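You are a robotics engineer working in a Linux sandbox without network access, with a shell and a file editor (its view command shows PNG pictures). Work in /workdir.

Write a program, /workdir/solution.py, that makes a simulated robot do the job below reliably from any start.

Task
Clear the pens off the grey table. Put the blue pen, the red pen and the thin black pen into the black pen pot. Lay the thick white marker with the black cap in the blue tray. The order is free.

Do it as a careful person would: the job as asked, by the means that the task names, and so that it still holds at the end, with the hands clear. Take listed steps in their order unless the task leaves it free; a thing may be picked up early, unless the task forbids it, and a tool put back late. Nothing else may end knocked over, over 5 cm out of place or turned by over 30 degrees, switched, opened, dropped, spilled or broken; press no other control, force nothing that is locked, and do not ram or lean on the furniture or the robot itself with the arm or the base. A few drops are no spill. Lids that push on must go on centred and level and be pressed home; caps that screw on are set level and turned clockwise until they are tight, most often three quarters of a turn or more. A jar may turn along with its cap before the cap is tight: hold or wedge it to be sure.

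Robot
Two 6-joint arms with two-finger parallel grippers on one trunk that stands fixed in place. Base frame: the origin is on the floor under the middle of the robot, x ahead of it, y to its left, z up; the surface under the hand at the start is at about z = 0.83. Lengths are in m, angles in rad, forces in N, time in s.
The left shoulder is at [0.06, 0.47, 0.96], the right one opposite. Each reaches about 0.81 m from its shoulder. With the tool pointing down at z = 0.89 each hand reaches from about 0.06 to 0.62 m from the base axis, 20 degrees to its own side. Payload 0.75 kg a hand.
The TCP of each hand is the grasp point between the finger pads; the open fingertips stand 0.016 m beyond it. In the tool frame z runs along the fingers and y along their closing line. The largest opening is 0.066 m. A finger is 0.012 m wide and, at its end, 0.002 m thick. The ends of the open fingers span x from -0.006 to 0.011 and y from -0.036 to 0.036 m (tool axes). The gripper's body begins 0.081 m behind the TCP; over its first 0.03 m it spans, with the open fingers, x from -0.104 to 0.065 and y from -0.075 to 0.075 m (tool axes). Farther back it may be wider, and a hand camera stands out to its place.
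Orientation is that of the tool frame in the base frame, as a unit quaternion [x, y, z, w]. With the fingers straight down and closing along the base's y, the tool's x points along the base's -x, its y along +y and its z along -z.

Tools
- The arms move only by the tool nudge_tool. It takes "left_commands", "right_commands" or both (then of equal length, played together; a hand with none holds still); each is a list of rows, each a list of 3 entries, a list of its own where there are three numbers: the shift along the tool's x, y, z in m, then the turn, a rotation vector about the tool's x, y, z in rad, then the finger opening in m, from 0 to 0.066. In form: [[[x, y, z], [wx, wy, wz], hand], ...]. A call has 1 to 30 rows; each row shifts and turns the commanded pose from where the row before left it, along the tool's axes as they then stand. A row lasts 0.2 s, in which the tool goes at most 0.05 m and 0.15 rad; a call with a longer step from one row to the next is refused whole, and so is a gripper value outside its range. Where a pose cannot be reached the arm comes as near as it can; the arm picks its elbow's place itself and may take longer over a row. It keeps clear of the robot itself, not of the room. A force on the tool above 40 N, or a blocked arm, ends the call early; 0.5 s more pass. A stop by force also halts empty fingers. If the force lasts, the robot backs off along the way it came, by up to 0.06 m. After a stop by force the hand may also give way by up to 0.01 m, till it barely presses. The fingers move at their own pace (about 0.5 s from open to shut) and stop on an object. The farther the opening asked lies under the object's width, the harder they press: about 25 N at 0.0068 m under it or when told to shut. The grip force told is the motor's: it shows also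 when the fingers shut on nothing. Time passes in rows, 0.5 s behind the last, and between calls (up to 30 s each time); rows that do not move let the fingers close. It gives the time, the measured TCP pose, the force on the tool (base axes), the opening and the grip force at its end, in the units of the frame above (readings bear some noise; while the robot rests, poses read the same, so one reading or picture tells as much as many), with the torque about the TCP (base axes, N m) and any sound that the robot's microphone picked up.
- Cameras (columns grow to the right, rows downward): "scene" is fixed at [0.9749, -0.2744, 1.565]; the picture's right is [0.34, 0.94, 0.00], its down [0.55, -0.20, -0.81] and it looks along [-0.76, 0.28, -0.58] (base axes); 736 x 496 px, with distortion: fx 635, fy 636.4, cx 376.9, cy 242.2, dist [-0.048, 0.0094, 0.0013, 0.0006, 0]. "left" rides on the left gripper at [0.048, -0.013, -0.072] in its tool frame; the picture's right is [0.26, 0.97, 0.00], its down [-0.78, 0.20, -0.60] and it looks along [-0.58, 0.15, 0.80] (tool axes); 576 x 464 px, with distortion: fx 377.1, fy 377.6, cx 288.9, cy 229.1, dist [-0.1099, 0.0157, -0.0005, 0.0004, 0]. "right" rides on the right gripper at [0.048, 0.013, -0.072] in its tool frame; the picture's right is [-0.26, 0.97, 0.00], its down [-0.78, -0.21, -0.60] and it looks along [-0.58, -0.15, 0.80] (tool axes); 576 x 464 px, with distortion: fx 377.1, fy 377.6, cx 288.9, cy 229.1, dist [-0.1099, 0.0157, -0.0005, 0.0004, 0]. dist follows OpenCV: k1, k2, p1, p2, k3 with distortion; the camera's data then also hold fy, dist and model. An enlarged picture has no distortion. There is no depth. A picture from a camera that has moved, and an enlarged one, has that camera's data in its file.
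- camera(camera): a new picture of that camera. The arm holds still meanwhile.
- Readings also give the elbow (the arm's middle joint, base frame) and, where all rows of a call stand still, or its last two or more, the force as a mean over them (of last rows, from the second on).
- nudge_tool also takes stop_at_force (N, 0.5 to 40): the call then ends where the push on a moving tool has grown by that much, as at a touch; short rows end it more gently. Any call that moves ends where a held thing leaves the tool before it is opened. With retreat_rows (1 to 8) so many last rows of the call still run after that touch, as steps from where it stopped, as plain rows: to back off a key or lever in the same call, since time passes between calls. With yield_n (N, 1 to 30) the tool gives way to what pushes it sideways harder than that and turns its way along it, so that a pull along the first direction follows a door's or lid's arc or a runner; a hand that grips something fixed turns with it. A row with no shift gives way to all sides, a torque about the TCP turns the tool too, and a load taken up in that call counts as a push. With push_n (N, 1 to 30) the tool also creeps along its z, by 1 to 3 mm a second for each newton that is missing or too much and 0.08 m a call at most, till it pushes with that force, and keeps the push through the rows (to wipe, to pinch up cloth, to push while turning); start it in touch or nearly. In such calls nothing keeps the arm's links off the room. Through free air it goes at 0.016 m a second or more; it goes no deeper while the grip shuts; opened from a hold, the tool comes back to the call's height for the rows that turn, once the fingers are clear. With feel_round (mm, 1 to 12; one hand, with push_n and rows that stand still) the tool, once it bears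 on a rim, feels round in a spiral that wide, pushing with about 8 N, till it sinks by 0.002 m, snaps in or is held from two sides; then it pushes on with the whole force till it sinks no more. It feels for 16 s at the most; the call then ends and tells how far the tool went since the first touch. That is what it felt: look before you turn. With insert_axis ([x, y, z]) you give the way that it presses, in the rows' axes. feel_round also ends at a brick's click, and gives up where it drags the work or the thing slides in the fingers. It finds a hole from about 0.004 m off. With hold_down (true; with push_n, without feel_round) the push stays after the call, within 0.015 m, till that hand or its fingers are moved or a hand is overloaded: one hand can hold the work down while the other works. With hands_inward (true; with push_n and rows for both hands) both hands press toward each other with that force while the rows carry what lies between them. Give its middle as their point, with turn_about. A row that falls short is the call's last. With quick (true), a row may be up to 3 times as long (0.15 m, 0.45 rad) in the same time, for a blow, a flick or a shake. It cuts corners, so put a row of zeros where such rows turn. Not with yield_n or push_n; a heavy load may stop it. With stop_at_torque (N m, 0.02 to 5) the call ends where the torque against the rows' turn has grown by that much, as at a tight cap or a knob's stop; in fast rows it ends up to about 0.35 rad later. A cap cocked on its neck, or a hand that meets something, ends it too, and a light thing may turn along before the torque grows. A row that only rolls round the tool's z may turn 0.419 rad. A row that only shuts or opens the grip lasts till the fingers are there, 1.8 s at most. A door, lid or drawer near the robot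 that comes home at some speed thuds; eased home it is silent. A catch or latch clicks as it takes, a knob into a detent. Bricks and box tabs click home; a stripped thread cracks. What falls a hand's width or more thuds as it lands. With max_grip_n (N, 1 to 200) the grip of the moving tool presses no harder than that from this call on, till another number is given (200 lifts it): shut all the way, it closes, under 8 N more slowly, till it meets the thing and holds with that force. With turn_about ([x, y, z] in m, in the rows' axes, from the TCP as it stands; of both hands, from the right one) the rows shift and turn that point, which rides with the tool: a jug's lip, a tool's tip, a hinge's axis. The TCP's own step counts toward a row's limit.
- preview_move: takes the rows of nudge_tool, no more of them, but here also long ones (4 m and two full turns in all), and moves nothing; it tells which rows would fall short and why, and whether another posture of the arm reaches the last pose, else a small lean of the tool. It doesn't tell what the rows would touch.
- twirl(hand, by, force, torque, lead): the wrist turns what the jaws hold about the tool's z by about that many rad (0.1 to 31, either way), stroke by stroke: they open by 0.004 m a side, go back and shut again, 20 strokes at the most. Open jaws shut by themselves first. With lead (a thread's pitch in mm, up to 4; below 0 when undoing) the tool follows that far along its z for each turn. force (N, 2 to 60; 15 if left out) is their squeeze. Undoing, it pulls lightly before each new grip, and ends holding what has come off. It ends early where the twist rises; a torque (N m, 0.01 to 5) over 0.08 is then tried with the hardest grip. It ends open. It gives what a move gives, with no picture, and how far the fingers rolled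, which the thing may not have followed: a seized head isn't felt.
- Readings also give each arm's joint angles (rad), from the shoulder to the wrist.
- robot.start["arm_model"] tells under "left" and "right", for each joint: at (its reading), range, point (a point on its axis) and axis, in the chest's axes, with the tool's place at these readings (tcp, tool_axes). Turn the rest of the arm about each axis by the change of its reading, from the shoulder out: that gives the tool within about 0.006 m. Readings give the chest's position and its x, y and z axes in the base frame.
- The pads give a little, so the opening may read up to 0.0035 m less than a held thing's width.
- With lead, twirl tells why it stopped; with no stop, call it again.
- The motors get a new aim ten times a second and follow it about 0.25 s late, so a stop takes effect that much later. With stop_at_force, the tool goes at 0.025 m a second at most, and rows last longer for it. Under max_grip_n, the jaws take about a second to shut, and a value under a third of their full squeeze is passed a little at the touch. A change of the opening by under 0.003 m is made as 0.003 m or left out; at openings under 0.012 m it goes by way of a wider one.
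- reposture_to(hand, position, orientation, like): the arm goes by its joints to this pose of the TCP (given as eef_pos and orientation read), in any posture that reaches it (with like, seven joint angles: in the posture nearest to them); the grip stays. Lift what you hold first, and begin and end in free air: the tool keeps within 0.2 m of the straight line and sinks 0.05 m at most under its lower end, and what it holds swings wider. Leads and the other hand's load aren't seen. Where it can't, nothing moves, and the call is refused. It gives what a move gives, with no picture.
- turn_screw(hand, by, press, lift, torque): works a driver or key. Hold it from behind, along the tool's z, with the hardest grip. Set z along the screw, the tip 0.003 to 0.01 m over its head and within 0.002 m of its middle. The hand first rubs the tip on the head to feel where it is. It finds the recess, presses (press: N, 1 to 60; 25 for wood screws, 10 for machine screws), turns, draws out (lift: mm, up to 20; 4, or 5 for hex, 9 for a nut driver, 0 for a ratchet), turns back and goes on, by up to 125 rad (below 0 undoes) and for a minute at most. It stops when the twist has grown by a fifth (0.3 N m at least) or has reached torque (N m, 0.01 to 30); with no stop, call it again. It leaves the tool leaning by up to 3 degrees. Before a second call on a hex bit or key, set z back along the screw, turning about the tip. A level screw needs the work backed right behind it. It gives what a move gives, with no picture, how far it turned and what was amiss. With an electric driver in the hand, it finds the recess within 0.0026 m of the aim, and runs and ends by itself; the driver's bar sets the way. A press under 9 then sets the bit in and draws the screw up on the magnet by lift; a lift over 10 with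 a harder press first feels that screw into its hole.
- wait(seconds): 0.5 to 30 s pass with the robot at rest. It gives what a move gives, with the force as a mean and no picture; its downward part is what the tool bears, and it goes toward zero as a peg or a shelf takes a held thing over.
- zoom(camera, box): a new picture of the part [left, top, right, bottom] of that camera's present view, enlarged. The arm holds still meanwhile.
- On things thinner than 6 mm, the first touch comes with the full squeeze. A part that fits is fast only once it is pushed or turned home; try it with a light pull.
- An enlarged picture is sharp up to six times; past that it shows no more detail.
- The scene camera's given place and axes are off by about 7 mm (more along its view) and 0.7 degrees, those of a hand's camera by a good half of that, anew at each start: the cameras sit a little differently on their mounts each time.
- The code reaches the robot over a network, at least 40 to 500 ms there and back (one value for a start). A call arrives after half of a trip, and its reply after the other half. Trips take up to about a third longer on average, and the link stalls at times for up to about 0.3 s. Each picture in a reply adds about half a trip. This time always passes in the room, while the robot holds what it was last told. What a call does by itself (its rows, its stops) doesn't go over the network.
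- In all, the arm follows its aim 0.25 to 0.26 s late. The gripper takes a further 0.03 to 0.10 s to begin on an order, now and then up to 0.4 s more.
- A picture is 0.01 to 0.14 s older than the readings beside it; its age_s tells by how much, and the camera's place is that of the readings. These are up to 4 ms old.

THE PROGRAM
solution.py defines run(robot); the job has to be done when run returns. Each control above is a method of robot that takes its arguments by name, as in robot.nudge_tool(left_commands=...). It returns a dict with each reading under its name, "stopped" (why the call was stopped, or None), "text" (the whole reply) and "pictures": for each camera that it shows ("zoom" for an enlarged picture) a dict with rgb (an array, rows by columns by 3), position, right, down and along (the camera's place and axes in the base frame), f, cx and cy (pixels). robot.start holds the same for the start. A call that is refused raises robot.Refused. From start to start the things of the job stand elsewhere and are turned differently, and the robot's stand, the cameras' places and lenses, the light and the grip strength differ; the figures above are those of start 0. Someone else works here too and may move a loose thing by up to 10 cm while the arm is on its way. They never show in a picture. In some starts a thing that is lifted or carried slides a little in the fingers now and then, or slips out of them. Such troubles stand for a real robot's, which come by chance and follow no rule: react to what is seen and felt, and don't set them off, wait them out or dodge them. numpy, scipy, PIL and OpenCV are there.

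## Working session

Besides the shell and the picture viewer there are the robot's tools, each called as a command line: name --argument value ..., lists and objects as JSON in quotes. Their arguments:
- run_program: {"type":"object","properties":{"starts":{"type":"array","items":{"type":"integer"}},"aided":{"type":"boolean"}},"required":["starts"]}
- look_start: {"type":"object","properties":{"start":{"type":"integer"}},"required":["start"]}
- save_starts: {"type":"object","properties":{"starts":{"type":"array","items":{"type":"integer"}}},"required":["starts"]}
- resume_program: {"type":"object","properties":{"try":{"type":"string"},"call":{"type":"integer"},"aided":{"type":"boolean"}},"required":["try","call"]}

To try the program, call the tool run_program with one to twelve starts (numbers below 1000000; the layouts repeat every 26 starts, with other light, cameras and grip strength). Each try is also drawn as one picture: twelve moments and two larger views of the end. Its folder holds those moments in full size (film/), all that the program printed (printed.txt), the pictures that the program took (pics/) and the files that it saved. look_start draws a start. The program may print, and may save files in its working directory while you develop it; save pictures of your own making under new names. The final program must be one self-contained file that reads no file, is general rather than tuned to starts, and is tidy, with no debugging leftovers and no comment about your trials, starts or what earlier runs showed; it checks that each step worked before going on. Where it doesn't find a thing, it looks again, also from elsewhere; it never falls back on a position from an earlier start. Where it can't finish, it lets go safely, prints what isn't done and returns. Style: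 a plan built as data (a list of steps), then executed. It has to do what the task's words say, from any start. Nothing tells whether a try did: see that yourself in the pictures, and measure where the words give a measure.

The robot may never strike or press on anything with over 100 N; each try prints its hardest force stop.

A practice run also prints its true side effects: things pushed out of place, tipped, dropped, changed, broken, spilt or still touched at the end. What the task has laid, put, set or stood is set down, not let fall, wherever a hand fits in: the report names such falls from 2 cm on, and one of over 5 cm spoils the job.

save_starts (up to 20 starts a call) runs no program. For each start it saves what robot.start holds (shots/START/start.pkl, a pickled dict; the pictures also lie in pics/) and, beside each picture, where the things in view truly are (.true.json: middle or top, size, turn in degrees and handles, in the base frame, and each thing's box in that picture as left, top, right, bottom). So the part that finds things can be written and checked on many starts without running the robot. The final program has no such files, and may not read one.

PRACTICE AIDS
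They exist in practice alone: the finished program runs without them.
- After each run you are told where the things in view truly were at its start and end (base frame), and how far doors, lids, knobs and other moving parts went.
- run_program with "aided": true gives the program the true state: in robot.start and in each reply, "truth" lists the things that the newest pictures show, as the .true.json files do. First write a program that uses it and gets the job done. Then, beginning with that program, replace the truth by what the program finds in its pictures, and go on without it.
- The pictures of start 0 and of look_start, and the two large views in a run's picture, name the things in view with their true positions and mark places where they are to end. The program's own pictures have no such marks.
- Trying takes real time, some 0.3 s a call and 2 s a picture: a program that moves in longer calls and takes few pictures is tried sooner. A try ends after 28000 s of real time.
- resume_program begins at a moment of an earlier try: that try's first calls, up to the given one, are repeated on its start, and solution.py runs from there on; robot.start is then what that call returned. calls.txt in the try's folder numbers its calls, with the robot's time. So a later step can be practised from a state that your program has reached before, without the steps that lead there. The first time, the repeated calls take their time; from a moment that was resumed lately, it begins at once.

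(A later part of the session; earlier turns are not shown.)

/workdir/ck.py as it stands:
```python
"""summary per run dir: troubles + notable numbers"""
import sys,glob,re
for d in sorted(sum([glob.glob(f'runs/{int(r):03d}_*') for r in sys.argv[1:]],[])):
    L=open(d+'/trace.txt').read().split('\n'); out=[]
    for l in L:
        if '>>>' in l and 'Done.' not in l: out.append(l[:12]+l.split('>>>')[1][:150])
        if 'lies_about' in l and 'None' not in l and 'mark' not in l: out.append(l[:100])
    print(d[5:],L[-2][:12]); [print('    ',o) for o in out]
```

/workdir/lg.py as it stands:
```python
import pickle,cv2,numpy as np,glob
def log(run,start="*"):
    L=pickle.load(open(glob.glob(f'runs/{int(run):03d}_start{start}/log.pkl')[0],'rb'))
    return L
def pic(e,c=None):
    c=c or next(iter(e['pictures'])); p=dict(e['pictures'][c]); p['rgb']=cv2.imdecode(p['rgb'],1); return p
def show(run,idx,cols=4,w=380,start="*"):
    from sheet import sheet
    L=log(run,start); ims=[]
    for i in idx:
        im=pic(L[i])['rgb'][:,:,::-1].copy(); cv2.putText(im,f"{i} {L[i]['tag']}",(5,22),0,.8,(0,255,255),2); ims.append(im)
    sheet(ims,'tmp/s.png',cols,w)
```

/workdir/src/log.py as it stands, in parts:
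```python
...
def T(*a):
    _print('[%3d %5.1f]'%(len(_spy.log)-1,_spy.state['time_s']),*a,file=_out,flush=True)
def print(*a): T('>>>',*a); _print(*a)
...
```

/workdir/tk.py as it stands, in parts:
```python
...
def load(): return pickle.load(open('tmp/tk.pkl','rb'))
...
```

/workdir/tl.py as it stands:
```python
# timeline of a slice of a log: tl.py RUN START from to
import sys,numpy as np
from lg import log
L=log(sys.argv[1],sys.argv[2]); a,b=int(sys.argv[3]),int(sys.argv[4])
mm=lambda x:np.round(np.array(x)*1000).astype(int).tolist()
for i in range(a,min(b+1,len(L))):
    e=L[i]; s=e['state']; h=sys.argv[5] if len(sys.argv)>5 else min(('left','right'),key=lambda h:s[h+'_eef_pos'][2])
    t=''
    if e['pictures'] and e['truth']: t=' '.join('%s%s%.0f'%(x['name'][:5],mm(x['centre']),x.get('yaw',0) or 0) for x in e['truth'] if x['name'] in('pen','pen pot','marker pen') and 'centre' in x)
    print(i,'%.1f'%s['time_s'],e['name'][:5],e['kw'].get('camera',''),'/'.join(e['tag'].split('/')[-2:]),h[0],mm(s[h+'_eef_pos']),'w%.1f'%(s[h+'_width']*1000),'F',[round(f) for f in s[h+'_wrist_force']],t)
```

run_program --starts '[130,131,132,133,134,135,136,137,138,139,140,141]' --aided true

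```text
start 130: the program ran to its end; ended at 333 s after 220 calls; force stops 0; side effects: none; picture: runs/022_start130/film.png
truly, at the start (base frame, m): pen middle [0.224, 0.343, 0.835], turned -75.0 degrees; pen pot middle [0.263, 0.16, 0.878], turned 178.0 degrees; pen middle [0.42, 0.293, 0.835], turned 95.0 degrees; pen middle [0.394, -0.003, 0.835], turned 26.0 degrees; marker pen middle [0.371, -0.1, 0.839], turned 25.0 degrees; blue tray top [0.312, -0.311, 0.832], turned 163.0 degrees; blank toothbrush middle [0.572, 0.247, 0.843], turned -1.0 degrees; blank green-grip toothbrush middle [0.577, 0.209, 0.843], turned 0.0 degrees; blank pink-grip toothbrush middle [0.572, 0.171, 0.843], turned 0.0 degrees; blue tray middle [0.312, -0.311, 0.841], turned 163.0 degrees; grey tray middle [0.575, 0.19, 0.841], turned -90.0 degrees; blank orange-grip toothbrush middle [0.575, 0.133, 0.843], turned -1.0 degrees
truly, at the end (base frame, m): pen middle [0.274, 0.167, 0.893], turned -17.0 degrees; pen pot middle [0.263, 0.16, 0.878], turned 176.0 degrees; pen middle [0.266, 0.145, 0.894], turned -21.0 degrees; pen middle [0.276, 0.154, 0.896], turned 155.0 degrees; marker pen middle [0.309, -0.287, 0.843], turned 74.0 degrees; blue tray top [0.312, -0.311, 0.832], turned 163.0 degrees; blue tray middle [0.312, -0.311, 0.841], turned 163.0 degrees; belt switch middle [0.54, -0.635, 0.9], turned to 0.0 degrees (shut 0.0, open 60.0); sponge middle [0.52, -0.44, 0.846]; hex key middle [0.525, -0.53, 0.832], turned -10.0 degrees; belt speed dial middle [0.54, -0.7, 0.9], turned to 0.0 degrees (shut 0.0, open 120.0)
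truly, parts that move: belt switch turns from 0 (shut) to 60 (open) degrees: 0 at the start, 0 to 0 on the way, 0 at the end; belt speed dial turns from 0 (shut) to 120 (open) degrees: 0 at the start, 0 to 0 on the way, 0 at the end
Could not lay the marker in the blue tray: the marker is no longer in front of the fingers.
Done.
calls 221 time 331.1

start 131: the program ran to its end; ended at 344 s after 249 calls; force stops 0; side effects: none; picture: runs/022_start131/film.png
truly, at the start (base frame, m): pen middle [0.347, 0.418, 0.835], turned 75.0 degrees; pen pot middle [0.26, 0.138, 0.878], turned 3.0 degrees; pen middle [0.421, 0.293, 0.835], turned 104.0 degrees; pen middle [0.375, -0.048, 0.835], turned 131.0 degrees; marker pen middle [0.223, -0.041, 0.839], turned -94.0 degrees; blue tray top [0.306, -0.305, 0.832], turned -85.0 degrees; blue tray middle [0.306, -0.305, 0.841], turned -85.0 degrees; blank toothbrush middle [0.572, 0.247, 0.843], turned -1.0 degrees; blank pink-grip toothbrush middle [0.572, 0.171, 0.843], turned 0.0 degrees; blank green-grip toothbrush middle [0.577, 0.209, 0.843], turned 0.0 degrees; grey tray middle [0.575, 0.19, 0.841], turned -90.0 degrees; blank orange-grip toothbrush middle [0.575, 0.133, 0.843], turned -1.0 degrees
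truly, at the end (base frame, m): pen middle [0.265, 0.14, 0.892], turned -178.0 degrees; pen pot middle [0.259, 0.139, 0.878], turned 3.0 degrees; pen middle [0.268, 0.127, 0.893], turned 1.0 degrees; pen middle [0.267, 0.153, 0.894], turned 2.0 degrees; marker pen middle [0.306, -0.306, 0.843], turned -174.0 degrees; blue tray top [0.305, -0.306, 0.832], turned -85.0 degrees; blue tray middle [0.305, -0.306, 0.841], turned -85.0 degrees; sponge middle [0.52, -0.44, 0.846]; belt switch middle [0.54, -0.635, 0.9], turned to 0.0 degrees (shut 0.0, open 60.0); hex key middle [0.525, -0.53, 0.832], turned -10.0 degrees; belt speed dial middle [0.54, -0.7, 0.9], turned to 0.0 degrees (shut 0.0, open 120.0); lamp switch middle [0.54, -0.765, 0.9], turned to 60.0 degrees (shut 0.0, open 60.0)
truly, parts that move: belt switch turns from 0 (shut) to 60 (open) degrees: 0 at the start, 0 to 0 on the way, 0 at the end; belt speed dial turns from 0 (shut) to 120 (open) degrees: 0 at the start, 0 to 0 on the way, 0 at the end; lamp switch turns from 0 (shut) to 60 (open) degrees: 60 at the start, 60 to 60 on the way, 60 at the end
Beginning again with the black pen: the pen doesn't go into the pot.
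Beginning again with the black pen: the pen doesn't go into the pot.
Done.
calls 250 time 343.3

start 132: the program ran to its end; ended at 304 s after 240 calls; force stops 1, the hardest at 40 N; side effects: none; picture: runs/022_start132/film.png
truly, at the start (base frame, m): pen middle [0.323, 0.388, 0.835], turned 33.0 degrees; pen pot middle [0.285, 0.143, 0.878], turned -150.0 degrees; pen middle [0.342, 0.243, 0.835], turned 3.0 degrees; pen middle [0.496, -0.029, 0.835], turned -23.0 degrees; marker pen middle [0.269, -0.004, 0.839], turned 1.0 degrees; blue tray top [0.309, -0.363, 0.832], turned -73.0 degrees; sponge middle [0.52, -0.44, 0.846]; belt switch middle [0.54, -0.635, 0.9], turned to 0.0 degrees (shut 0.0, open 60.0); blue tray middle [0.309, -0.363, 0.841], turned -73.0 degrees; hex key middle [0.525, -0.53, 0.832], turned -10.0 degrees; blank pink-grip toothbrush middle [0.572, 0.171, 0.843], turned 0.0 degrees; blank orange-grip toothbrush middle [0.575, 0.133, 0.843], turned -1.0 degrees; blank green-grip toothbrush middle [0.577, 0.209, 0.843], turned 0.0 degrees; grey tray middle [0.575, 0.19, 0.841], turned -90.0 degrees; blank toothbrush middle [0.572, 0.247, 0.843], turned -1.0 degrees
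truly, at the end (base frame, m): pen middle [0.289, 0.141, 0.896], turned 24.0 degrees; pen pot middle [0.284, 0.144, 0.878], turned -150.0 degrees; pen middle [0.3, 0.134, 0.895], turned 33.0 degrees; pen middle [0.289, 0.152, 0.892], turned -159.0 degrees; marker pen middle [0.308, -0.364, 0.843], turned 18.0 degrees; blue tray top [0.309, -0.363, 0.832], turned -73.0 degrees; blue tray middle [0.309, -0.363, 0.841], turned -73.0 degrees; sponge middle [0.52, -0.44, 0.846]; belt switch middle [0.54, -0.635, 0.9], turned to 0.0 degrees (shut 0.0, open 60.0); hex key middle [0.525, -0.53, 0.832], turned -10.0 degrees; belt speed dial middle [0.54, -0.7, 0.9], turned to 0.0 degrees (shut 0.0, open 120.0); lamp switch middle [0.54, -0.765, 0.9], turned to 60.0 degrees (shut 0.0, open 60.0)
truly, parts that move: belt switch turns from 0 (shut) to 60 (open) degrees: 0 at the start, 0 to 0 on the way, 0 at the end; belt speed dial turns from 0 (shut) to 120 (open) degrees: 0 at the start, 0 to 0 on the way, 0 at the end; lamp switch turns from 0 (shut) to 60 (open) degrees: 60 at the start, 60 to 60 on the way, 60 at the end
Could not put the blue pen into the pen pot: the left arm was halted: stopped in row 1 (left hand): the force on the tool passed its limit at 40 N (the readings are from after the stop); the commanded pose is now the measured one.
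Done.
calls 241 time 304.3

start 133: the program ran to its end; ended at 403 s after 298 calls; force stops 0; side effects: none; picture: runs/022_start133/film.png
truly, at the start (base frame, m): pen middle [0.295, 0.29, 0.835], turned -88.0 degrees; pen pot middle [0.437, -0.05, 0.878], turned -1.0 degrees; pen middle [0.311, 0.095, 0.835], turned -127.0 degrees; pen middle [0.454, -0.138, 0.835], turned -21.0 degrees; marker pen middle [0.293, -0.042, 0.839], turned 137.0 degrees; blue tray top [0.48, -0.331, 0.832], turned -79.0 degrees; blue tray middle [0.48, -0.331, 0.841], turned -79.0 degrees; blank pink-grip toothbrush middle [0.572, 0.071, 0.843], turned 0.0 degrees; blank toothbrush middle [0.572, 0.147, 0.843], turned -1.0 degrees; blank green-grip toothbrush middle [0.577, 0.109, 0.843], turned 0.0 degrees; blank orange-grip toothbrush middle [0.575, 0.033, 0.843], turned -1.0 degrees; grey tray middle [0.575, 0.09, 0.841], turned -90.0 degrees
truly, at the end (base frame, m): pen middle [0.431, -0.048, 0.892], turned -26.0 degrees; pen pot middle [0.438, -0.05, 0.878], turned -1.0 degrees; pen middle [0.439, -0.066, 0.893], turned -33.0 degrees; pen middle [0.45, -0.049, 0.892], turned -39.0 degrees; marker pen middle [0.481, -0.348, 0.844], turned -166.0 degrees; blue tray top [0.48, -0.331, 0.832], turned -79.0 degrees; sponge middle [0.52, -0.54, 0.846]; blue tray middle [0.48, -0.331, 0.841], turned -79.0 degrees; hex key middle [0.525, -0.63, 0.832], turned -10.0 degrees; belt switch middle [0.54, -0.735, 0.9], turned to 0.0 degrees (shut 0.0, open 60.0)
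truly, parts that move: belt switch turns from 0 (shut) to 60 (open) degrees: 0 at the start, 0 to 0 on the way, 0 at the end; belt speed dial turns from 0 (shut) to 120 (open) degrees: 0 at the start, 0 to 0 on the way, 0 at the end; lamp switch turns from 0 (shut) to 60 (open) degrees: 60 at the start, 60 to 60 on the way, 60 at the end; belt stop button slides from 0 (shut) to 7 (open) mm: 0 at the start, 0 to 0 on the way, 0 at the end
Could not lay the marker in the blue tray: the marker is no longer in front of the fingers.
Could not lay the marker in the blue tray: the right arm was halted: stopped in row 5 (right hand): the held thing left the tool; the commanded pose is now the measured one.
Could not lay the marker in the blue tray: the right arm was halted: stopped in row 4 (right hand): the held thing left the tool; the commanded pose is now the measured one.
Done.
calls 299 time 401.2

start 134: the program ran to its end; ended at 318 s after 241 calls; force stops 0; side effects: none; picture: runs/022_start134/film.png
truly, at the start (base frame, m): pen middle [0.381, 0.214, 0.835], turned 88.0 degrees; pen pot middle [0.331, -0.09, 0.878], turned 170.0 degrees; pen middle [0.377, 0.042, 0.835], turned -5.0 degrees; pen middle [0.424, -0.134, 0.835], turned 93.0 degrees; marker pen middle [0.223, -0.243, 0.839], turned 86.0 degrees; blue tray top [0.353, -0.415, 0.832], turned 91.0 degrees; blue tray middle [0.353, -0.415, 0.841], turned 91.0 degrees; blank pink-grip toothbrush middle [0.572, 0.021, 0.843], turned 0.0 degrees; blank toothbrush middle [0.572, 0.097, 0.843], turned -1.0 degrees; blank green-grip toothbrush middle [0.577, 0.059, 0.843], turned 0.0 degrees; grey tray middle [0.575, 0.04, 0.841], turned -90.0 degrees; blank orange-grip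 toothbrush middle [0.575, -0.017, 0.843], turned -1.0 degrees
truly, at the end (base frame, m): pen middle [0.323, -0.089, 0.893], turned 146.0 degrees; pen pot middle [0.331, -0.091, 0.878], turned 170.0 degrees; pen middle [0.34, -0.079, 0.894], turned 167.0 degrees; pen middle [0.344, -0.093, 0.894], turned 119.0 degrees; marker pen middle [0.357, -0.416, 0.843], turned 6.0 degrees; blue tray top [0.353, -0.415, 0.832], turned 91.0 degrees; blue tray middle [0.353, -0.415, 0.841], turned 91.0 degrees; sponge middle [0.52, -0.59, 0.846]; hex key middle [0.525, -0.68, 0.832], turned -10.0 degrees; belt switch middle [0.54, -0.785, 0.9], turned to 0.0 degrees (shut 0.0, open 60.0)
truly, parts that move: belt switch turns from 0 (shut) to 60 (open) degrees: 0 at the start, 0 to 0 on the way, 0 at the end
Could not put the red pen into the pen pot: the right arm was halted: stopped in row 4 (right hand): the held thing left the tool; the commanded pose is now the measured one.
Done.
calls 242 time 317.4

start 135: the program ran to its end; ended at 305 s after 223 calls; force stops 0; side effects: none; picture: runs/022_start135/film.png
truly, at the start (base frame, m): pen middle [0.321, 0.26, 0.835], turned -73.0 degrees; pen pot middle [0.436, 0.109, 0.878], turned 176.0 degrees; pen middle [0.303, 0.144, 0.835], turned -4.0 degrees; pen middle [0.38, -0.055, 0.835], turned -116.0 degrees; marker pen middle [0.459, -0.102, 0.839], turned 96.0 degrees; blue tray top [0.357, -0.375, 0.832], turned -63.0 degrees; blue tray middle [0.357, -0.375, 0.841], turned -63.0 degrees; blank pink-grip toothbrush middle [0.622, 0.121, 0.843], turned 0.0 degrees; blank orange-grip toothbrush middle [0.625, 0.083, 0.843], turned -1.0 degrees
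truly, at the end (base frame, m): pen middle [0.443, 0.107, 0.893], turned 131.0 degrees; pen pot middle [0.432, 0.106, 0.878], turned 175.0 degrees; pen middle [0.435, 0.12, 0.893], turned -165.0 degrees; pen middle [0.416, 0.088, 0.901], turned -134.0 degrees; marker pen middle [0.356, -0.369, 0.843], turned 28.0 degrees; blue tray top [0.357, -0.375, 0.832], turned -63.0 degrees
Done.
calls 224 time 304.9

start 136: the program ran to its end; ended at 326 s after 244 calls; force stops 0; side effects: none; picture: runs/022_start136/film.png
truly, at the start (base frame, m): pen middle [0.448, 0.328, 0.835], turned -24.0 degrees; pen pot middle [0.385, -0.007, 0.878], turned -71.0 degrees; pen middle [0.335, 0.172, 0.835], turned -84.0 degrees; pen middle [0.562, -0.235, 0.835], turned -25.0 degrees; marker pen middle [0.368, -0.214, 0.839], turned 19.0 degrees; blue tray top [0.419, -0.434, 0.832], turned 22.0 degrees; blue tray middle [0.419, -0.434, 0.841], turned 22.0 degrees
truly, at the end (base frame, m): pen middle [0.389, -0.021, 0.896], turned 142.0 degrees; pen pot middle [0.384, -0.007, 0.878], turned -71.0 degrees; pen middle [0.396, -0.005, 0.893], turned 136.0 degrees; pen middle [0.383, 0.011, 0.894], turned -151.0 degrees; marker pen middle [0.42, -0.446, 0.843], turned 111.0 degrees; blue tray top [0.418, -0.434, 0.832], turned 22.0 degrees; blue tray middle [0.418, -0.434, 0.841], turned 22.0 degrees; sponge middle [0.62, -0.54, 0.846]
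Could not lay the marker in the blue tray: the marker is no longer in front of the fingers.
Done.
calls 245 time 324.0

start 137: the program ran to its end; ended at 319 s after 223 calls; force stops 0; side effects: none; picture: runs/022_start137/film.png
truly, at the start (base frame, m): pen middle [0.47, 0.277, 0.835], turned -79.0 degrees; pen pot middle [0.344, 0.158, 0.878], turned 72.0 degrees; pen middle [0.37, 0.401, 0.835], turned 44.0 degrees; pen middle [0.536, 0.012, 0.835], turned -40.0 degrees; marker pen middle [0.296, -0.048, 0.839], turned 32.0 degrees; blue tray top [0.499, -0.195, 0.832], turned 97.0 degrees; belt switch middle [0.59, -0.585, 0.9], turned to 0.0 degrees (shut 0.0, open 60.0); sponge middle [0.57, -0.39, 0.846]; blank pink-grip toothbrush middle [0.622, 0.221, 0.843], turned 0.0 degrees; blank orange-grip toothbrush middle [0.625, 0.183, 0.843], turned -1.0 degrees; belt speed dial middle [0.59, -0.65, 0.9], turned to 0.0 degrees (shut 0.0, open 120.0); blank green-grip toothbrush middle [0.627, 0.259, 0.843], turned 0.0 degrees; grey tray middle [0.625, 0.24, 0.841], turned -90.0 degrees; hex key middle [0.575, -0.48, 0.832], turned -10.0 degrees; blank toothbrush middle [0.622, 0.297, 0.843], turned -1.0 degrees
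truly, at the end (base frame, m): pen middle [0.352, 0.163, 0.892], turned 166.0 degrees; pen pot middle [0.343, 0.159, 0.878], turned 72.0 degrees; pen middle [0.35, 0.146, 0.893], turned 177.0 degrees; pen middle [0.343, 0.155, 0.896], turned 164.0 degrees; marker pen middle [0.496, -0.205, 0.843], turned 13.0 degrees; blue tray top [0.499, -0.195, 0.832], turned 96.0 degrees; belt switch middle [0.59, -0.585, 0.9], turned to 0.0 degrees (shut 0.0, open 60.0); belt speed dial middle [0.59, -0.65, 0.9], turned to 0.0 degrees (shut 0.0, open 120.0); sponge middle [0.57, -0.39, 0.846]; hex key middle [0.575, -0.48, 0.832], turned -10.0 degrees; lamp switch middle [0.59, -0.715, 0.9], turned to 60.0 degrees (shut 0.0, open 60.0)
truly, parts that move: belt switch turns from 0 (shut) to 60 (open) degrees: 0 at the start, 0 to 0 on the way, 0 at the end; belt speed dial turns from 0 (shut) to 120 (open) degrees: 0 at the start, 0 to 0 on the way, 0 at the end; lamp switch turns from 0 (shut) to 60 (open) degrees: 60 at the start, 60 to 60 on the way, 60 at the end
Done.
calls 224 time 318.9

start 138: the program ran to its end; ended at 360 s after 266 calls; force stops 0; side effects: none; picture: runs/022_start138/film.png
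truly, at the start (base frame, m): pen middle [0.427, 0.177, 0.835], turned 176.0 degrees; pen pot middle [0.327, 0.083, 0.878], turned -108.0 degrees; pen middle [0.44, 0.33, 0.835], turned 165.0 degrees; pen middle [0.509, -0.046, 0.835], turned 161.0 degrees; marker pen middle [0.303, -0.041, 0.839], turned 14.0 degrees; blue tray top [0.383, -0.35, 0.832], turned -92.0 degrees; blue tray middle [0.383, -0.35, 0.841], turned -92.0 degrees; blank toothbrush middle [0.622, 0.197, 0.843], turned -1.0 degrees; blank pink-grip toothbrush middle [0.622, 0.121, 0.843], turned 0.0 degrees; blank green-grip toothbrush middle [0.627, 0.159, 0.843], turned 0.0 degrees; grey tray middle [0.625, 0.14, 0.841], turned -90.0 degrees; blank orange-grip toothbrush middle [0.625, 0.083, 0.843], turned -1.0 degrees
truly, at the end (base frame, m): pen middle [0.319, 0.071, 0.893], turned 115.0 degrees; pen pot middle [0.326, 0.082, 0.878], turned -108.0 degrees; pen middle [0.34, 0.084, 0.896], turned 10.0 degrees; pen middle [0.345, 0.101, 0.903], turned 34.0 degrees; marker pen middle [0.386, -0.358, 0.843], turned 1.0 degrees; blue tray top [0.383, -0.35, 0.832], turned -92.0 degrees; blue tray middle [0.383, -0.35, 0.841], turned -92.0 degrees; belt switch middle [0.59, -0.685, 0.9], turned to 0.0 degrees (shut 0.0, open 60.0); belt speed dial middle [0.59, -0.75, 0.9], turned to 0.0 degrees (shut 0.0, open 120.0); sponge middle [0.57, -0.49, 0.846]
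truly, parts that move: belt switch turns from 0 (shut) to 60 (open) degrees: 0 at the start, 0 to 0 on the way, 0 at the end; belt speed dial turns from 0 (shut) to 120 (open) degrees: 0 at the start, 0 to 0 on the way, 0 at the end; lamp switch turns from 0 (shut) to 60 (open) degrees: 60 at the start, 60 to 60 on the way, 60 at the end
Could not put the black pen into the pen pot: the black pen is not between the fingers.
Done.
calls 267 time 359.6

start 139: the program ran to its end; ended at 297 s after 207 calls; force stops 0; side effects: none; picture: runs/022_start139/film.png
truly, at the start (base frame, m): pen middle [0.269, 0.102, 0.835], turned 157.0 degrees; pen pot middle [0.397, 0.113, 0.878], turned 94.0 degrees; pen middle [0.383, 0.275, 0.835], turned -85.0 degrees; pen middle [0.395, -0.163, 0.835], turned -66.0 degrees; marker pen middle [0.287, -0.188, 0.839], turned -113.0 degrees; blue tray top [0.302, -0.407, 0.832], turned -8.0 degrees; blue tray middle [0.302, -0.407, 0.841], turned -8.0 degrees; blank pink-grip toothbrush middle [0.572, 0.071, 0.843], turned 0.0 degrees; blank orange-grip toothbrush middle [0.575, 0.033, 0.843], turned -1.0 degrees; blank green-grip toothbrush middle [0.577, 0.109, 0.843], turned 0.0 degrees; blank toothbrush middle [0.572, 0.147, 0.843], turned -1.0 degrees; grey tray middle [0.575, 0.09, 0.841], turned -90.0 degrees
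truly, at the end (base frame, m): pen middle [0.406, 0.106, 0.894], turned 14.0 degrees; pen pot middle [0.397, 0.113, 0.878], turned 94.0 degrees; pen middle [0.399, 0.129, 0.894], turned -163.0 degrees; pen middle [0.403, 0.118, 0.892], turned -167.0 degrees; marker pen middle [0.3, -0.397, 0.843], turned -99.0 degrees; blue tray top [0.302, -0.407, 0.832], turned -7.0 degrees; blue tray middle [0.302, -0.407, 0.841], turned -7.0 degrees; sponge middle [0.52, -0.54, 0.846]; hex key middle [0.525, -0.63, 0.832], turned -10.0 degrees; belt switch middle [0.54, -0.735, 0.9], turned to 0.0 degrees (shut 0.0, open 60.0)
truly, parts that move: belt switch turns from 0 (shut) to 60 (open) degrees: 0 at the start, 0 to 0 on the way, 0 at the end
Done.
calls 208 time 296.6

start 140: the program ran to its end; ended at 365 s after 241 calls; force stops 0; side effects: none; picture: runs/022_start140/film.png
truly, at the start (base frame, m): pen middle [0.311, 0.128, 0.835], turned -148.0 degrees; pen pot middle [0.339, 0.002, 0.878], turned -64.0 degrees; pen middle [0.428, 0.252, 0.835], turned 70.0 degrees; pen middle [0.461, -0.005, 0.835], turned 74.0 degrees; marker pen middle [0.387, -0.222, 0.839], turned 130.0 degrees; blue tray top [0.345, -0.433, 0.832], turned 158.0 degrees; blue tray middle [0.345, -0.433, 0.841], turned 158.0 degrees
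truly, at the end (base frame, m): pen middle [0.346, 0.002, 0.891], turned 166.0 degrees; pen pot middle [0.338, 0.003, 0.878], turned -65.0 degrees; pen middle [0.342, -0.009, 0.894], turned -15.0 degrees; pen middle [0.357, 0.007, 0.9], turned 39.0 degrees; marker pen middle [0.355, -0.444, 0.843], turned 68.0 degrees; blue tray top [0.345, -0.433, 0.832], turned 158.0 degrees; blue tray middle [0.345, -0.433, 0.841], turned 158.0 degrees; sponge middle [0.57, -0.54, 0.846]; hex key middle [0.575, -0.63, 0.832], turned -10.0 degrees; belt switch middle [0.59, -0.735, 0.9], turned to 0.0 degrees (shut 0.0, open 60.0)
truly, parts that move: belt switch turns from 0 (shut) to 60 (open) degrees: 0 at the start, 0 to 0 on the way, 0 at the end; belt speed dial turns from 0 (shut) to 120 (open) degrees: 0 at the start, 0 to 0 on the way, 0 at the end
Done.
calls 242 time 364.4

start 141: the program ran to its end; ended at 323 s after 241 calls; force stops 0; side effects: none; picture: runs/022_start141/film.png
truly, at the start (base frame, m): pen middle [0.272, 0.262, 0.835], turned 93.0 degrees; pen pot middle [0.315, 0.003, 0.878], turned 150.0 degrees; pen middle [0.377, 0.175, 0.835], turned -95.0 degrees; pen middle [0.507, -0.09, 0.835], turned -93.0 degrees; marker pen middle [0.298, -0.131, 0.839], turned 143.0 degrees; blue tray top [0.338, -0.345, 0.832], turned 169.0 degrees; blue tray middle [0.338, -0.345, 0.841], turned 169.0 degrees
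truly, at the end (base frame, m): pen middle [0.332, -0.012, 0.9], turned -24.0 degrees; pen pot middle [0.315, 0.001, 0.878], turned 150.0 degrees; pen middle [0.315, -0.016, 0.895], turned 154.0 degrees; pen middle [0.325, 0.007, 0.893], turned -9.0 degrees; marker pen middle [0.343, -0.344, 0.843], turned 79.0 degrees; blue tray top [0.338, -0.345, 0.832], turned 169.0 degrees; blue tray middle [0.338, -0.345, 0.841], turned 169.0 degrees; sponge middle [0.57, -0.54, 0.846]; hex key middle [0.575, -0.63, 0.832], turned -10.0 degrees; belt switch middle [0.59, -0.735, 0.9], turned to 0.0 degrees (shut 0.0, open 60.0)
truly, parts that move: belt switch turns from 0 (shut) to 60 (open) degrees: 0 at the start, 0 to 0 on the way, 0 at the end
Done.
calls 242 time 323.0
```

```bash
cd /workdir && python3 ck.py 22 | cut -c1-150; cat > tr.sh <<'E'
#!/bin/bash
# tr.sh RUN START from to
grep -v "text:" runs/$(printf %03d $1)_start$2/trace.txt | awk -v a=$3 -v b=$4 '{n=substr($0,2,3)+0} n>=a && n<=b' | cut -c1-175
E
chmod +x tr.sh
```

```text
022_start130 [220 331.1] 
     [  9  26.0]  Could not lay the marker in the blue tray: the marker is no longer in front of the fingers.
022_start131 [249 343.3] 
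     [139 193.7]  Beginning again with the black pen: the pen doesn't go into the pot.
     [156 216.6]  Beginning again with the black pen: the pen doesn't go into the pot.
022_start132 [240 304.3] 
     [115 149.1]  Could not put the blue pen into the pen pot: the left arm was halted: stopped in row 1 (left hand): the force on the tool passed its
022_start133 [298 401.2] 
     [  9  24.7]  Could not lay the marker in the blue tray: the marker is no longer in front of the fingers.
     [139 196.4] lies_about blac [611, -655, 838] 101 0.47 False
     [226 309.6]  Could not lay the marker in the blue tray: the right arm was halted: stopped in row 5 (right hand): the held thing left the tool; th
     [250 344.9]  Could not lay the marker in the blue tray: the right arm was halted: stopped in row 4 (right hand): the held thing left the tool; th
022_start134 [241 317.4] 
     [ 59  80.6]  Could not put the red pen into the pen pot: the right arm was halted: stopped in row 4 (right hand): the held thing left the tool; t
022_start135 [223 304.9] 
022_start136 [244 324.0] 
     [  9  23.6]  Could not lay the marker in the blue tray: the marker is no longer in front of the fingers.
022_start137 [223 318.9] 
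022_start138 [266 359.6] 
     [203 274.7]  Could not put the black pen into the pen pot: the black pen is not between the fingers.
022_start139 [207 296.6] 
022_start140 [241 364.4] 
022_start141 [241 323.0] 
```

```bash
cd /workdir && ./tr.sh 22 132 98 120; python3 tl.py 22 132 104 119 left; echo; ./tr.sh 22 131 118 185; python3 tl.py 22 131 130 140;  echo; ./tr.sh 22 138 182 204; python3 tl.py 22 138 196 204
```

```text
[ 98 118.0] set_fingers 26 -> 26.0 F [1.0, -5.0, 1.4]
[103 126.5] watch_pot [25, 19] [-1, 0]
[103 126.5] leaning_pen_score 0.80
[103 126.5] leaning_pen_score 1.00
[104 126.5] lies_about None False
[107 135.0] survey scene | mark [288, -373, 839] 19 0.79 | red  [480, -33, 835] -22 0.82 | blue [300, 385, 835] 32 0.77 | pot [267, 138, 833] tray [290, -372] edge 182
[107 135.0] choose_grasp left az 32 tilt 35 roll 0 reach 43 open 40
[109 140.8] survey left | blue [309, 407, 832] 37 0.85 | pot [267, 138, 833] tray [290, -372] edge 182
[109 140.8] calibrate [-7, 26, 0]
[109 140.8] choose_grasp left az 37 tilt 35 roll 0 reach 43 open 40
[112 146.0] track blue [290, 410, 828] 36 0.52 moved [-19, 3, -5] reach 47 aside 20 below 35
[115 149.1] >>> Could not put the blue pen into the pen pot: the left arm was halted: stopped in row 1 (left hand): the force on the tool passed its limit at 40 N (the reading
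[119 153.3] survey scene | mark [296, -351, 839] 19 0.79 | red  [489, -11, 835] -23 0.81 | blue [254, 390, 835] 30 0.74 | pot [269, 161, 825] tray [298, -351] edge 190
[119 153.3] choose_grasp left az -23 tilt 35 roll 0 reach 43 open 40
104 126.5 camer right deliver/stand_in_pot l [280, 492, 1113] w26.0 F [0, 0, -10] pen[323, 388, 835]33 pen p[285, 143, 878]-150 pen[293, 137, 893]5 pen[496, -29, 835]-23 marke[308, -364, 843]18
105 135.0 nudge  park/travel l [280, 492, 1116] w26.0 F [2, 0, -4] 
106 135.0 camer scene pot_pen l [280, 492, 1116] w26.0 F [2, 0, -4] pen[323, 388, 835]33 pen p[285, 143, 878]-150 pen[293, 137, 893]5 pen[496, -29, 835]-23 marke[308, -364, 843]18
107 135.0 camer scene search/survey l [280, 492, 1116] w26.0 F [2, 0, -4] pen[323, 388, 835]33 pen p[285, 143, 878]-150 pen[293, 137, 893]5 pen[496, -29, 835]-23 marke[308, -364, 843]18
108 140.8 nudge  point_camera/travel l [241, 325, 957] w66.0 F [1, -1, 8] 
109 140.8 camer left look_closely/survey l [241, 325, 957] w66.0 F [1, -1, 8] pen[323, 388, 835]33 pen p[285, 143, 878]-150 pen[293, 137, 893]5 pen[496, -29, 835]-23 marke[308, -364, 843]18
110 144.8 nudge  straddle/travel l [233, 344, 923] w40.0 F [2, 0, 6] 
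111 146.0 nudge  take/straddle l [261, 364, 876] w40.0 F [0, -2, 8] 
112 146.0 camer left straddle/track l [261, 364, 876] w40.0 F [0, -2, 8] pen[269, 372, 835]31 pen p[285, 143, 878]-150 pen[293, 137, 893]5 pen[496, -29, 835]-23 marke[308, -364, 843]18
113 147.3 nudge  take/straddle l [252, 382, 857] w40.0 F [0, -4, 8] 
114 148.1 nudge  take/straddle l [253, 383, 851] w40.6 F [-7, -4, 22] 
115 149.1 nudge  straddle/feel_down l [253, 383, 851] w40.6 F [-2, -2, 4] 
116 150.9 nudge  recover/clear_hands l [252, 384, 1005] w40.0 F [3, 0, -10] 
117 153.3 nudge  park/travel l [278, 491, 1116] w40.0 F [-9, -2, -13] 
118 153.3 camer scene pot_pen l [278, 491, 1116] w40.0 F [-9, -2, -13] pen[269, 372, 835]31 pen p[285, 143, 878]-150 pen[293, 137, 893]5 pen[496, -29, 835]-23 marke[308, -364, 843]18
119 153.3 camer scene search/survey l [278, 491, 1116] w40.0 F [-9, -2, -13] pen[269, 372, 835]31 pen p[285, 143, 878]-150 pen[293, 137, 893]5 pen[496, -29, 835]-23 marke[308, -364, 843]18

[122 168.8] track blac [416, 290, 836] -78 0.60 moved [0, -3, -2] reach 46 aside 0 below -1
[123 170.3] set_fingers 0 -> 7.8 F [-1.0, -0.6, 0.0]
[132 185.3] watch_pot [2, -16] [-4, 2]
[132 185.3] fit_hanging_pen tip [253, 134, 975] swing -1 match 1.01
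[132 185.3] fit_hanging_pen tip [259, 127, 977] swing -0 match 1.02
[132 185.3] locate_tip 2 sightings, expected [261, 139, 977] off [-6, -8, -5]
[139 193.7] >>> Beginning again with the black pen: the pen doesn't go into the pot.
[149 207.9] watch_pot [2, -15] [-3, 1]
[149 207.9] fit_hanging_pen tip [252, 130, 976] swing -2 match 1.01
[149 207.9] fit_hanging_pen tip [261, 125, 982] swing 2 match 1.02
[149 207.9] locate_tip 2 sightings, expected [264, 137, 979] off [-10, -8, -7]
[156 216.6] >>> Beginning again with the black pen: the pen doesn't go into the pot.
[166 230.9] watch_pot [3, -16] [-4, 2]
[166 230.9] fit_hanging_pen tip [249, 130, 978] swing -2 match 1.00
[166 230.9] fit_hanging_pen tip [257, 123, 983] swing -4 match 1.01
[166 230.9] locate_tip 2 sightings, expected [263, 136, 979] off [-12, -9, -4]
[181 247.1] feel_down dz 1.2 lag 11.2 F [-0.6, -2.4, 12.6]
130 185.3 nudge  deliver/stand_in_pot l [265, 137, 1097] w7.8 F [2, -15, 4] 
131 185.3 camer right stand_in_pot/watch_pot l [265, 137, 1097] w7.8 F [2, -15, 4] pen[347, 418, 835]75 pen p[260, 138, 878]3 pen[267, 134, 1043]10 pen[267, 142, 893]18 marke[306, -306, 843]-174
132 185.3 zoom scene stand_in_pot/watch_pot l [265, 137, 1097] w7.8 F [2, -15, 4] pen[347, 418, 835]75 pen p[260, 138, 878]3 pen[267, 134, 1043]10 pen[267, 142, 893]18 marke[306, -306, 843]-174
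133 187.2 nudge  deliver/stand_in_pot l [269, 141, 1096] w7.8 F [1, -14, 5] 
134 188.3 nudge  stand_in_pot/lower_pen l [270, 144, 1077] w7.8 F [2, -15, 4] 
135 189.4 nudge  stand_in_pot/lower_pen l [268, 146, 1060] w7.8 F [2, -8, 5] 
136 190.5 nudge  stand_in_pot/lower_pen l [264, 144, 1046] w7.8 F [1, -2, 7] 
137 191.6 nudge  stand_in_pot/lower_pen l [265, 142, 1025] w7.8 F [0, -2, 6] 
138 192.6 nudge  stand_in_pot/lower_pen l [264, 143, 1010] w7.8 F [2, -2, 6] 
139 193.7 nudge  stand_in_pot/lower_pen l [264, 140, 1003] w7.8 F [1, -3, 14] 
140 195.2 nudge  deliver/clear_hands l [260, 139, 1099] w7.8 F [1, 1, -8] 

[182 244.0] lies_about None False
[185 252.6] survey scene | mark [389, -362, 839] 2 0.97 | blac [448, 331, 835] -15 0.64 | pot [326, 82, 830] tray [386, -356] edge 249
[185 252.6] choose_grasp left az -15 tilt 15 roll 0 reach 43 open 40
[187 258.4] survey left | blac [441, 333, 848] -17 0.92 | pot [326, 82, 830] tray [386, -356] edge 249
[187 258.4] calibrate [4, -18, 0]
[187 258.4] choose_grasp left az -17 tilt 15 roll 0 reach 43 open 40
[190 262.9] track blac [441, 325, 843] -18 0.90 moved [0, -9, -6] reach 50 aside -6 below 39
[198 270.5] feel_down dz -3.2 lag 6.6 F [2.1, 1.0, 13.5]
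[201 272.2] track LOST
[202 273.7] set_fingers 0 -> 0.0 F [-0.9, -0.1, -0.3]
[202 273.7] let_go at [404, 335, 849] [-0.9, -0.1, -0.3] pot [319, 85, 830]
[203 274.7] set_fingers 40 -> 39.4 F [-2.2, -2.0, 1.1]
[203 274.7] >>> Could not put the black pen into the pen pot: the black pen is not between the fingers.
196 268.8 nudge  straddle/feel_down l [405, 335, 853] w39.7 F [0, 1, 6] 
197 269.6 nudge  straddle/feel_down l [406, 335, 850] w39.7 F [3, 0, 6] 
198 270.5 nudge  straddle/feel_down l [406, 335, 849] w39.7 F [2, 1, 14] 
199 271.3 nudge  straddle/ease_off l [406, 335, 849] w39.7 F [1, 1, 8] 
200 272.2 nudge  straddle/ease_off l [405, 335, 849] w39.7 F [0, 2, -2] 
201 272.2 camer left straddle/track l [405, 335, 849] w39.7 F [0, 2, -2] pen[320, 72, 893]116 pen p[327, 83, 878]-108 pen[381, 310, 835]161 pen[335, 104, 902]56 marke[386, -358, 843]1
202 273.7 nudge  pot_pen/take l [404, 335, 849] w0.0 F [-1, 0, 0] 
203 274.7 nudge  still_holding/let_go l [403, 333, 850] w39.4 F [-2, -2, 1] 
204 276.6 nudge  recover/clear_hands l [402, 336, 998] w40.0 F [1, -1, -8] 
```

```bash
cd /workdir && cat > fd.py <<'E'
import glob,pickle,numpy as np,sys
rows=[]
for d in sorted(glob.glob('runs/*/log.pkl')):
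    if int(d[5:8])<20: continue
    L=pickle.load(open(d,'rb'))
    for i,e in enumerate(L):
        if e['tag'].endswith('feel_down') and not L[i-1]['tag'].endswith('feel_down'):
            h=min(('left','right'),key=lambda h:e['state'][h+'_eef_pos'][2]-(0.2 if e['state'][h+'_width']<0.02 else 0))
            j=i
            while L[j]['tag'].endswith('feel_down'): j+=1
            F=[L[k]['state'][h+'_wrist_force'][2] for k in range(i-2,j)]; z=[L[k]['state'][h+'_eef_pos'][2]*1000 for k in range(i-2,j)]
            rows.append((d[5:-8],i,e['tag'].split('/')[-2],np.round(F).astype(int).tolist(),np.round(-np.diff(z),1).tolist()))
print(len(rows))
for r in rows:
    if r[3][1]-max(r[3][0],4)>4 or max(r[3])>22: print(*r)
print(np.percentile([r[3][1] for r in rows],[5,50,95,99]),np.percentile([max(r[3]) for r in rows],[5,50,95,99]))
E
python3 fd.py; cat tk.py | head -40; grep -h "track" runs/02[012]*/trace.txt | grep -v LOST | awk '{for(i=1;i<=NF;i++) if($i=="moved") s=$(i-1); b=$NF; k=($0~/blac/)?"black":"other"; print k,(b>15?"high":"low"),s}' | python3 -c "
import sys,numpy as np,collections
D=collections.defaultdict(list)
for l in sys.stdin: a,b,c=l.split(); D[a,b].append(float(c))
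for k,v in D.items(): print(k,len(v),np.sort(v)[:14],np.median(v))"
```

```text
273
020_start108 12 straddle [8, 8, 9, 9, 12, 26] [7.5, 3.7, 3.7, 1.9, 0.1]
020_start117 191 set_down [9, 8, 8, 8, 8, 15, 26] [16.1, 3.0, 3.0, 2.2, 2.5, 0.5]
021_start120 101 straddle [8, 9, 9, 9, 30] [9.1, 3.3, 3.1, 0.5]
021_start129 109 lower_pen [6, 11, 13, 13, 14, 17] [5.0, -0.1, 0.4, 0.4, 0.5]
022_start132 115 straddle [8, 22, 4] [5.9, 0.2]
022_start134 12 straddle [7, 9, 8, 8, 15, 31] [7.2, 3.6, 3.6, 2.3, 0.1]
[3. 6. 8. 9.] [10. 13. 20. 26.]
"""dataset of track views; evaluation of the along-axis error"""
import sys,glob,pickle,os,numpy as np
from rp import *
def build():
    D=[]
    for d in sorted(glob.glob('runs/01[2-9]_*')+glob.glob('runs/02*')):
        if not os.path.exists(d+'/log.pkl'): continue
        L=pickle.load(open(d+'/log.pkl','rb'))
        for i,e in enumerate(L):
            if 'prior' not in e or not e['truth']: continue
            name,c,dr=e['prior']; T=[t for t in e['truth'] if t['name'] in('pen','marker pen')]
            t=min(T,key=lambda t:np.linalg.norm(np.array(t['centre'])-c))
            if np.linalg.norm(np.array(t['centre'])-c)>0.05 or 'start104' in d and i>300: continue
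            second='ease_off' in L[i-1]['tag']
            D.append(dict(id='%s/%d'%(d[5:].replace('_start','s'),i),kind=name,prior=(c,dr),second=second,truth=t,L=[L[0],dict(table=e['table']),e]))
    pickle.dump(D,open('tmp/tk.pkl','wb'))
def load(): return pickle.load(open('tmp/tk.pkl','rb'))
def setup(x):
    t=table_at(x['L'],2); h=x['L'][2]['kw']['camera']; kind={k.name:k for k in(*F.PENS,F.MARKER)}[x['kind']]
    return t,t.arms[h],F.Stick(kind,*x['prior'])
def errs(x,arm,r):
    a=F.heading(np.radians(x['truth']['yaw'])); s=np.sign(a@-arm.axes[:,0]); o=r.centre-x['truth']['centre']
    return o@a*s*1000,o@np.cross(F.UP,a*s)*1000,r.direction@a>0
if __name__=='__main__':
    if 'build' in sys.argv: build()
    R={}; prev=None
    for x in load():
        if 'black' in sys.argv and x['kind']!='black pen': continue
        t,arm,s=setup(x)
        if x['second'] and prev is not None and prev[0].split('/')[0]==x['id'].split('/')[0] and prev[1] and prev[1].kind==s.kind: s=prev[1]
        r=t.track(arm,s,4.0 if x['second'] else 1.0); prev=(x['id'],r)
        if r is None: print(x['id'],'lost'); continue
        e=errs(x,arm,r); R.setdefault((x['kind'],x['second']),[]).append((*e,r.score))
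        if abs(e[0])>14 and x['second']: print(x['id'],x['kind'],'%.0f %.0f %d prior %.0f score %.2f'%(*e,errs(x,arm,F.Stick(s.kind,*x['prior']))[0],r.score))
    for k,v in sorted(R.items()):
        v=np.array(v); print(k,len(v),'along mean %.1f sd %.1f min %.0f max %.0f'%(v[:,0].mean(),v[:,0].std(),v[:,0].min(),v[:,0].max()),'aside sd %.1f'%v[:,1].std(),'same dir %.2f'%v[:,2].mean(),'score min %.2f mean %.2f'%(v[:,3].min(),v[:,3].mean()))
('other', 'high') 103 [0.52 0.58 0.6  0.6  0.6  0.61 0.61 0.61 0.62 0.62 0.62 0.62 0.62 0.62] 0.77
('other', 'low') 107 [0.56 0.57 0.58 0.58 0.6  0.6  0.6  0.6  0.61 0.61 0.62 0.62 0.62 0.62] 0.76
('black', 'high') 35 [0.44 0.49 0.66 0.69 0.73 0.73 0.73 0.73 0.75 0.75 0.77 0.78 0.78 0.79] 0.81
('black', 'low') 38 [0.6  0.6  0.6  0.65 0.65 0.66 0.68 0.69 0.69 0.69 0.7  0.7  0.71 0.71] 0.77
```

```bash
cd /workdir && cat > lost.py <<'E'
import glob,pickle,numpy as np,sys,re
mm=lambda x:np.round(np.array(x)*1000).astype(int).tolist()
for d in sorted(glob.glob('runs/*/log.pkl')):
    if int(d[5:8])<int(sys.argv[1]): continue
    L=pickle.load(open(d,'rb')); T={int(l[1:4]):l for l in open(d[:-7]+'trace.txt') if ' track ' in l}
    for i,e in enumerate(L):
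        if 'prior' in e and e['truth']:
            name,c,dr=e['prior']; second='ease_off' in L[i-1]['tag']
            P=[t for t in e['truth'] if t['name']==('marker pen' if name=='marker' else 'pen')]
            off=min([np.array(t['centre'])-c for t in P],key=np.linalg.norm,default=np.ones(3))
            if 'LOST' in T[i] or np.linalg.norm(off[:2])>0.035: print(d[5:-8],i,name,'second' if second else 'first','along %d aside %d'%(off@dr*1000,np.cross(dr,off)[2]*1000),T[i][18:80].strip())
E
python3 lost.py 17
```

```text
018_start1038 12 marker first along 40 aside 48 LOST
018_start1047 9 marker first along 84 aside -35 LOST
018_start26 9 marker first along 96 aside 12 LOSTTraceback (most recent call last):
  File "/workdir/lost.py", line 11, in <module>
    if 'LOST' in T[i] or np.linalg.norm(off[:2])>0.035: print(d[5:-8],i,name,'second' if second else 'first','along %d aside %d'%(off@dr*1000,np.cross(dr,off)[2]*1000),T[i][18:80].strip())
                 ~^^^
KeyError: 1013
```

```bash
cd /workdir && sed -i "s/int(l\[1:4\]):l/int(l[1:].split()[0]):l/" lost.py && python3 lost.py 17
```

```text
018_start1038 12 marker first along 40 aside 48 LOST
018_start1047 9 marker first along 84 aside -35 LOST
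018_start26 9 marker first along 96 aside 12 LOST
019_start105 9 marker first along 49 aside 51 LOST
019_start107 66 red pen second along 54 aside -26 LOST
019_start109 174 black pen first along 10 aside 8 LOST
019_start110 9 marker first along 44 aside 92 LOST
020_start116 53 blue pen first along 60 aside -38 LOST
020_start117 11 marker first along 27 aside 56 LOST
021_start120 9 marker first along 4 aside -75 LOST
021_start123 174 red pen first along 62 aside 23 LOST
021_start124 54 red pen first along 44 aside 66 LOST
021_start125 115 black pen first along -83 aside 8 blac [381, 293, 837] -113 0.44 moved [18, 61, 1] reach 127 asi
021_start127 25 marker second along -34 aside 2 mark [298, -29, 845] -34 0.62 moved [4, -1, -2] reach -5 aside
021_start129 9 marker first along -39 aside -34 LOST
022_start130 9 marker first along 63 aside -21 LOST
022_start132 112 blue pen first along -53 aside -3 blue [290, 410, 828] 36 0.52 moved [-19, 3, -5] reach 47 aside
022_start133 9 marker first along -32 aside 31 LOST
022_start133 208 marker first along -38 aside 7 mark [302, -170, 838] -34 0.77 moved [4, 0, -3] reach 4 aside
022_start133 222 marker second along -42 aside 5 mark [305, -168, 838] -34 0.76 moved [3, 1, 0] reach -5 aside
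022_start136 9 marker first along 52 aside 16 LOST
022_start138 201 black pen second along -52 aside -32 LOST
```

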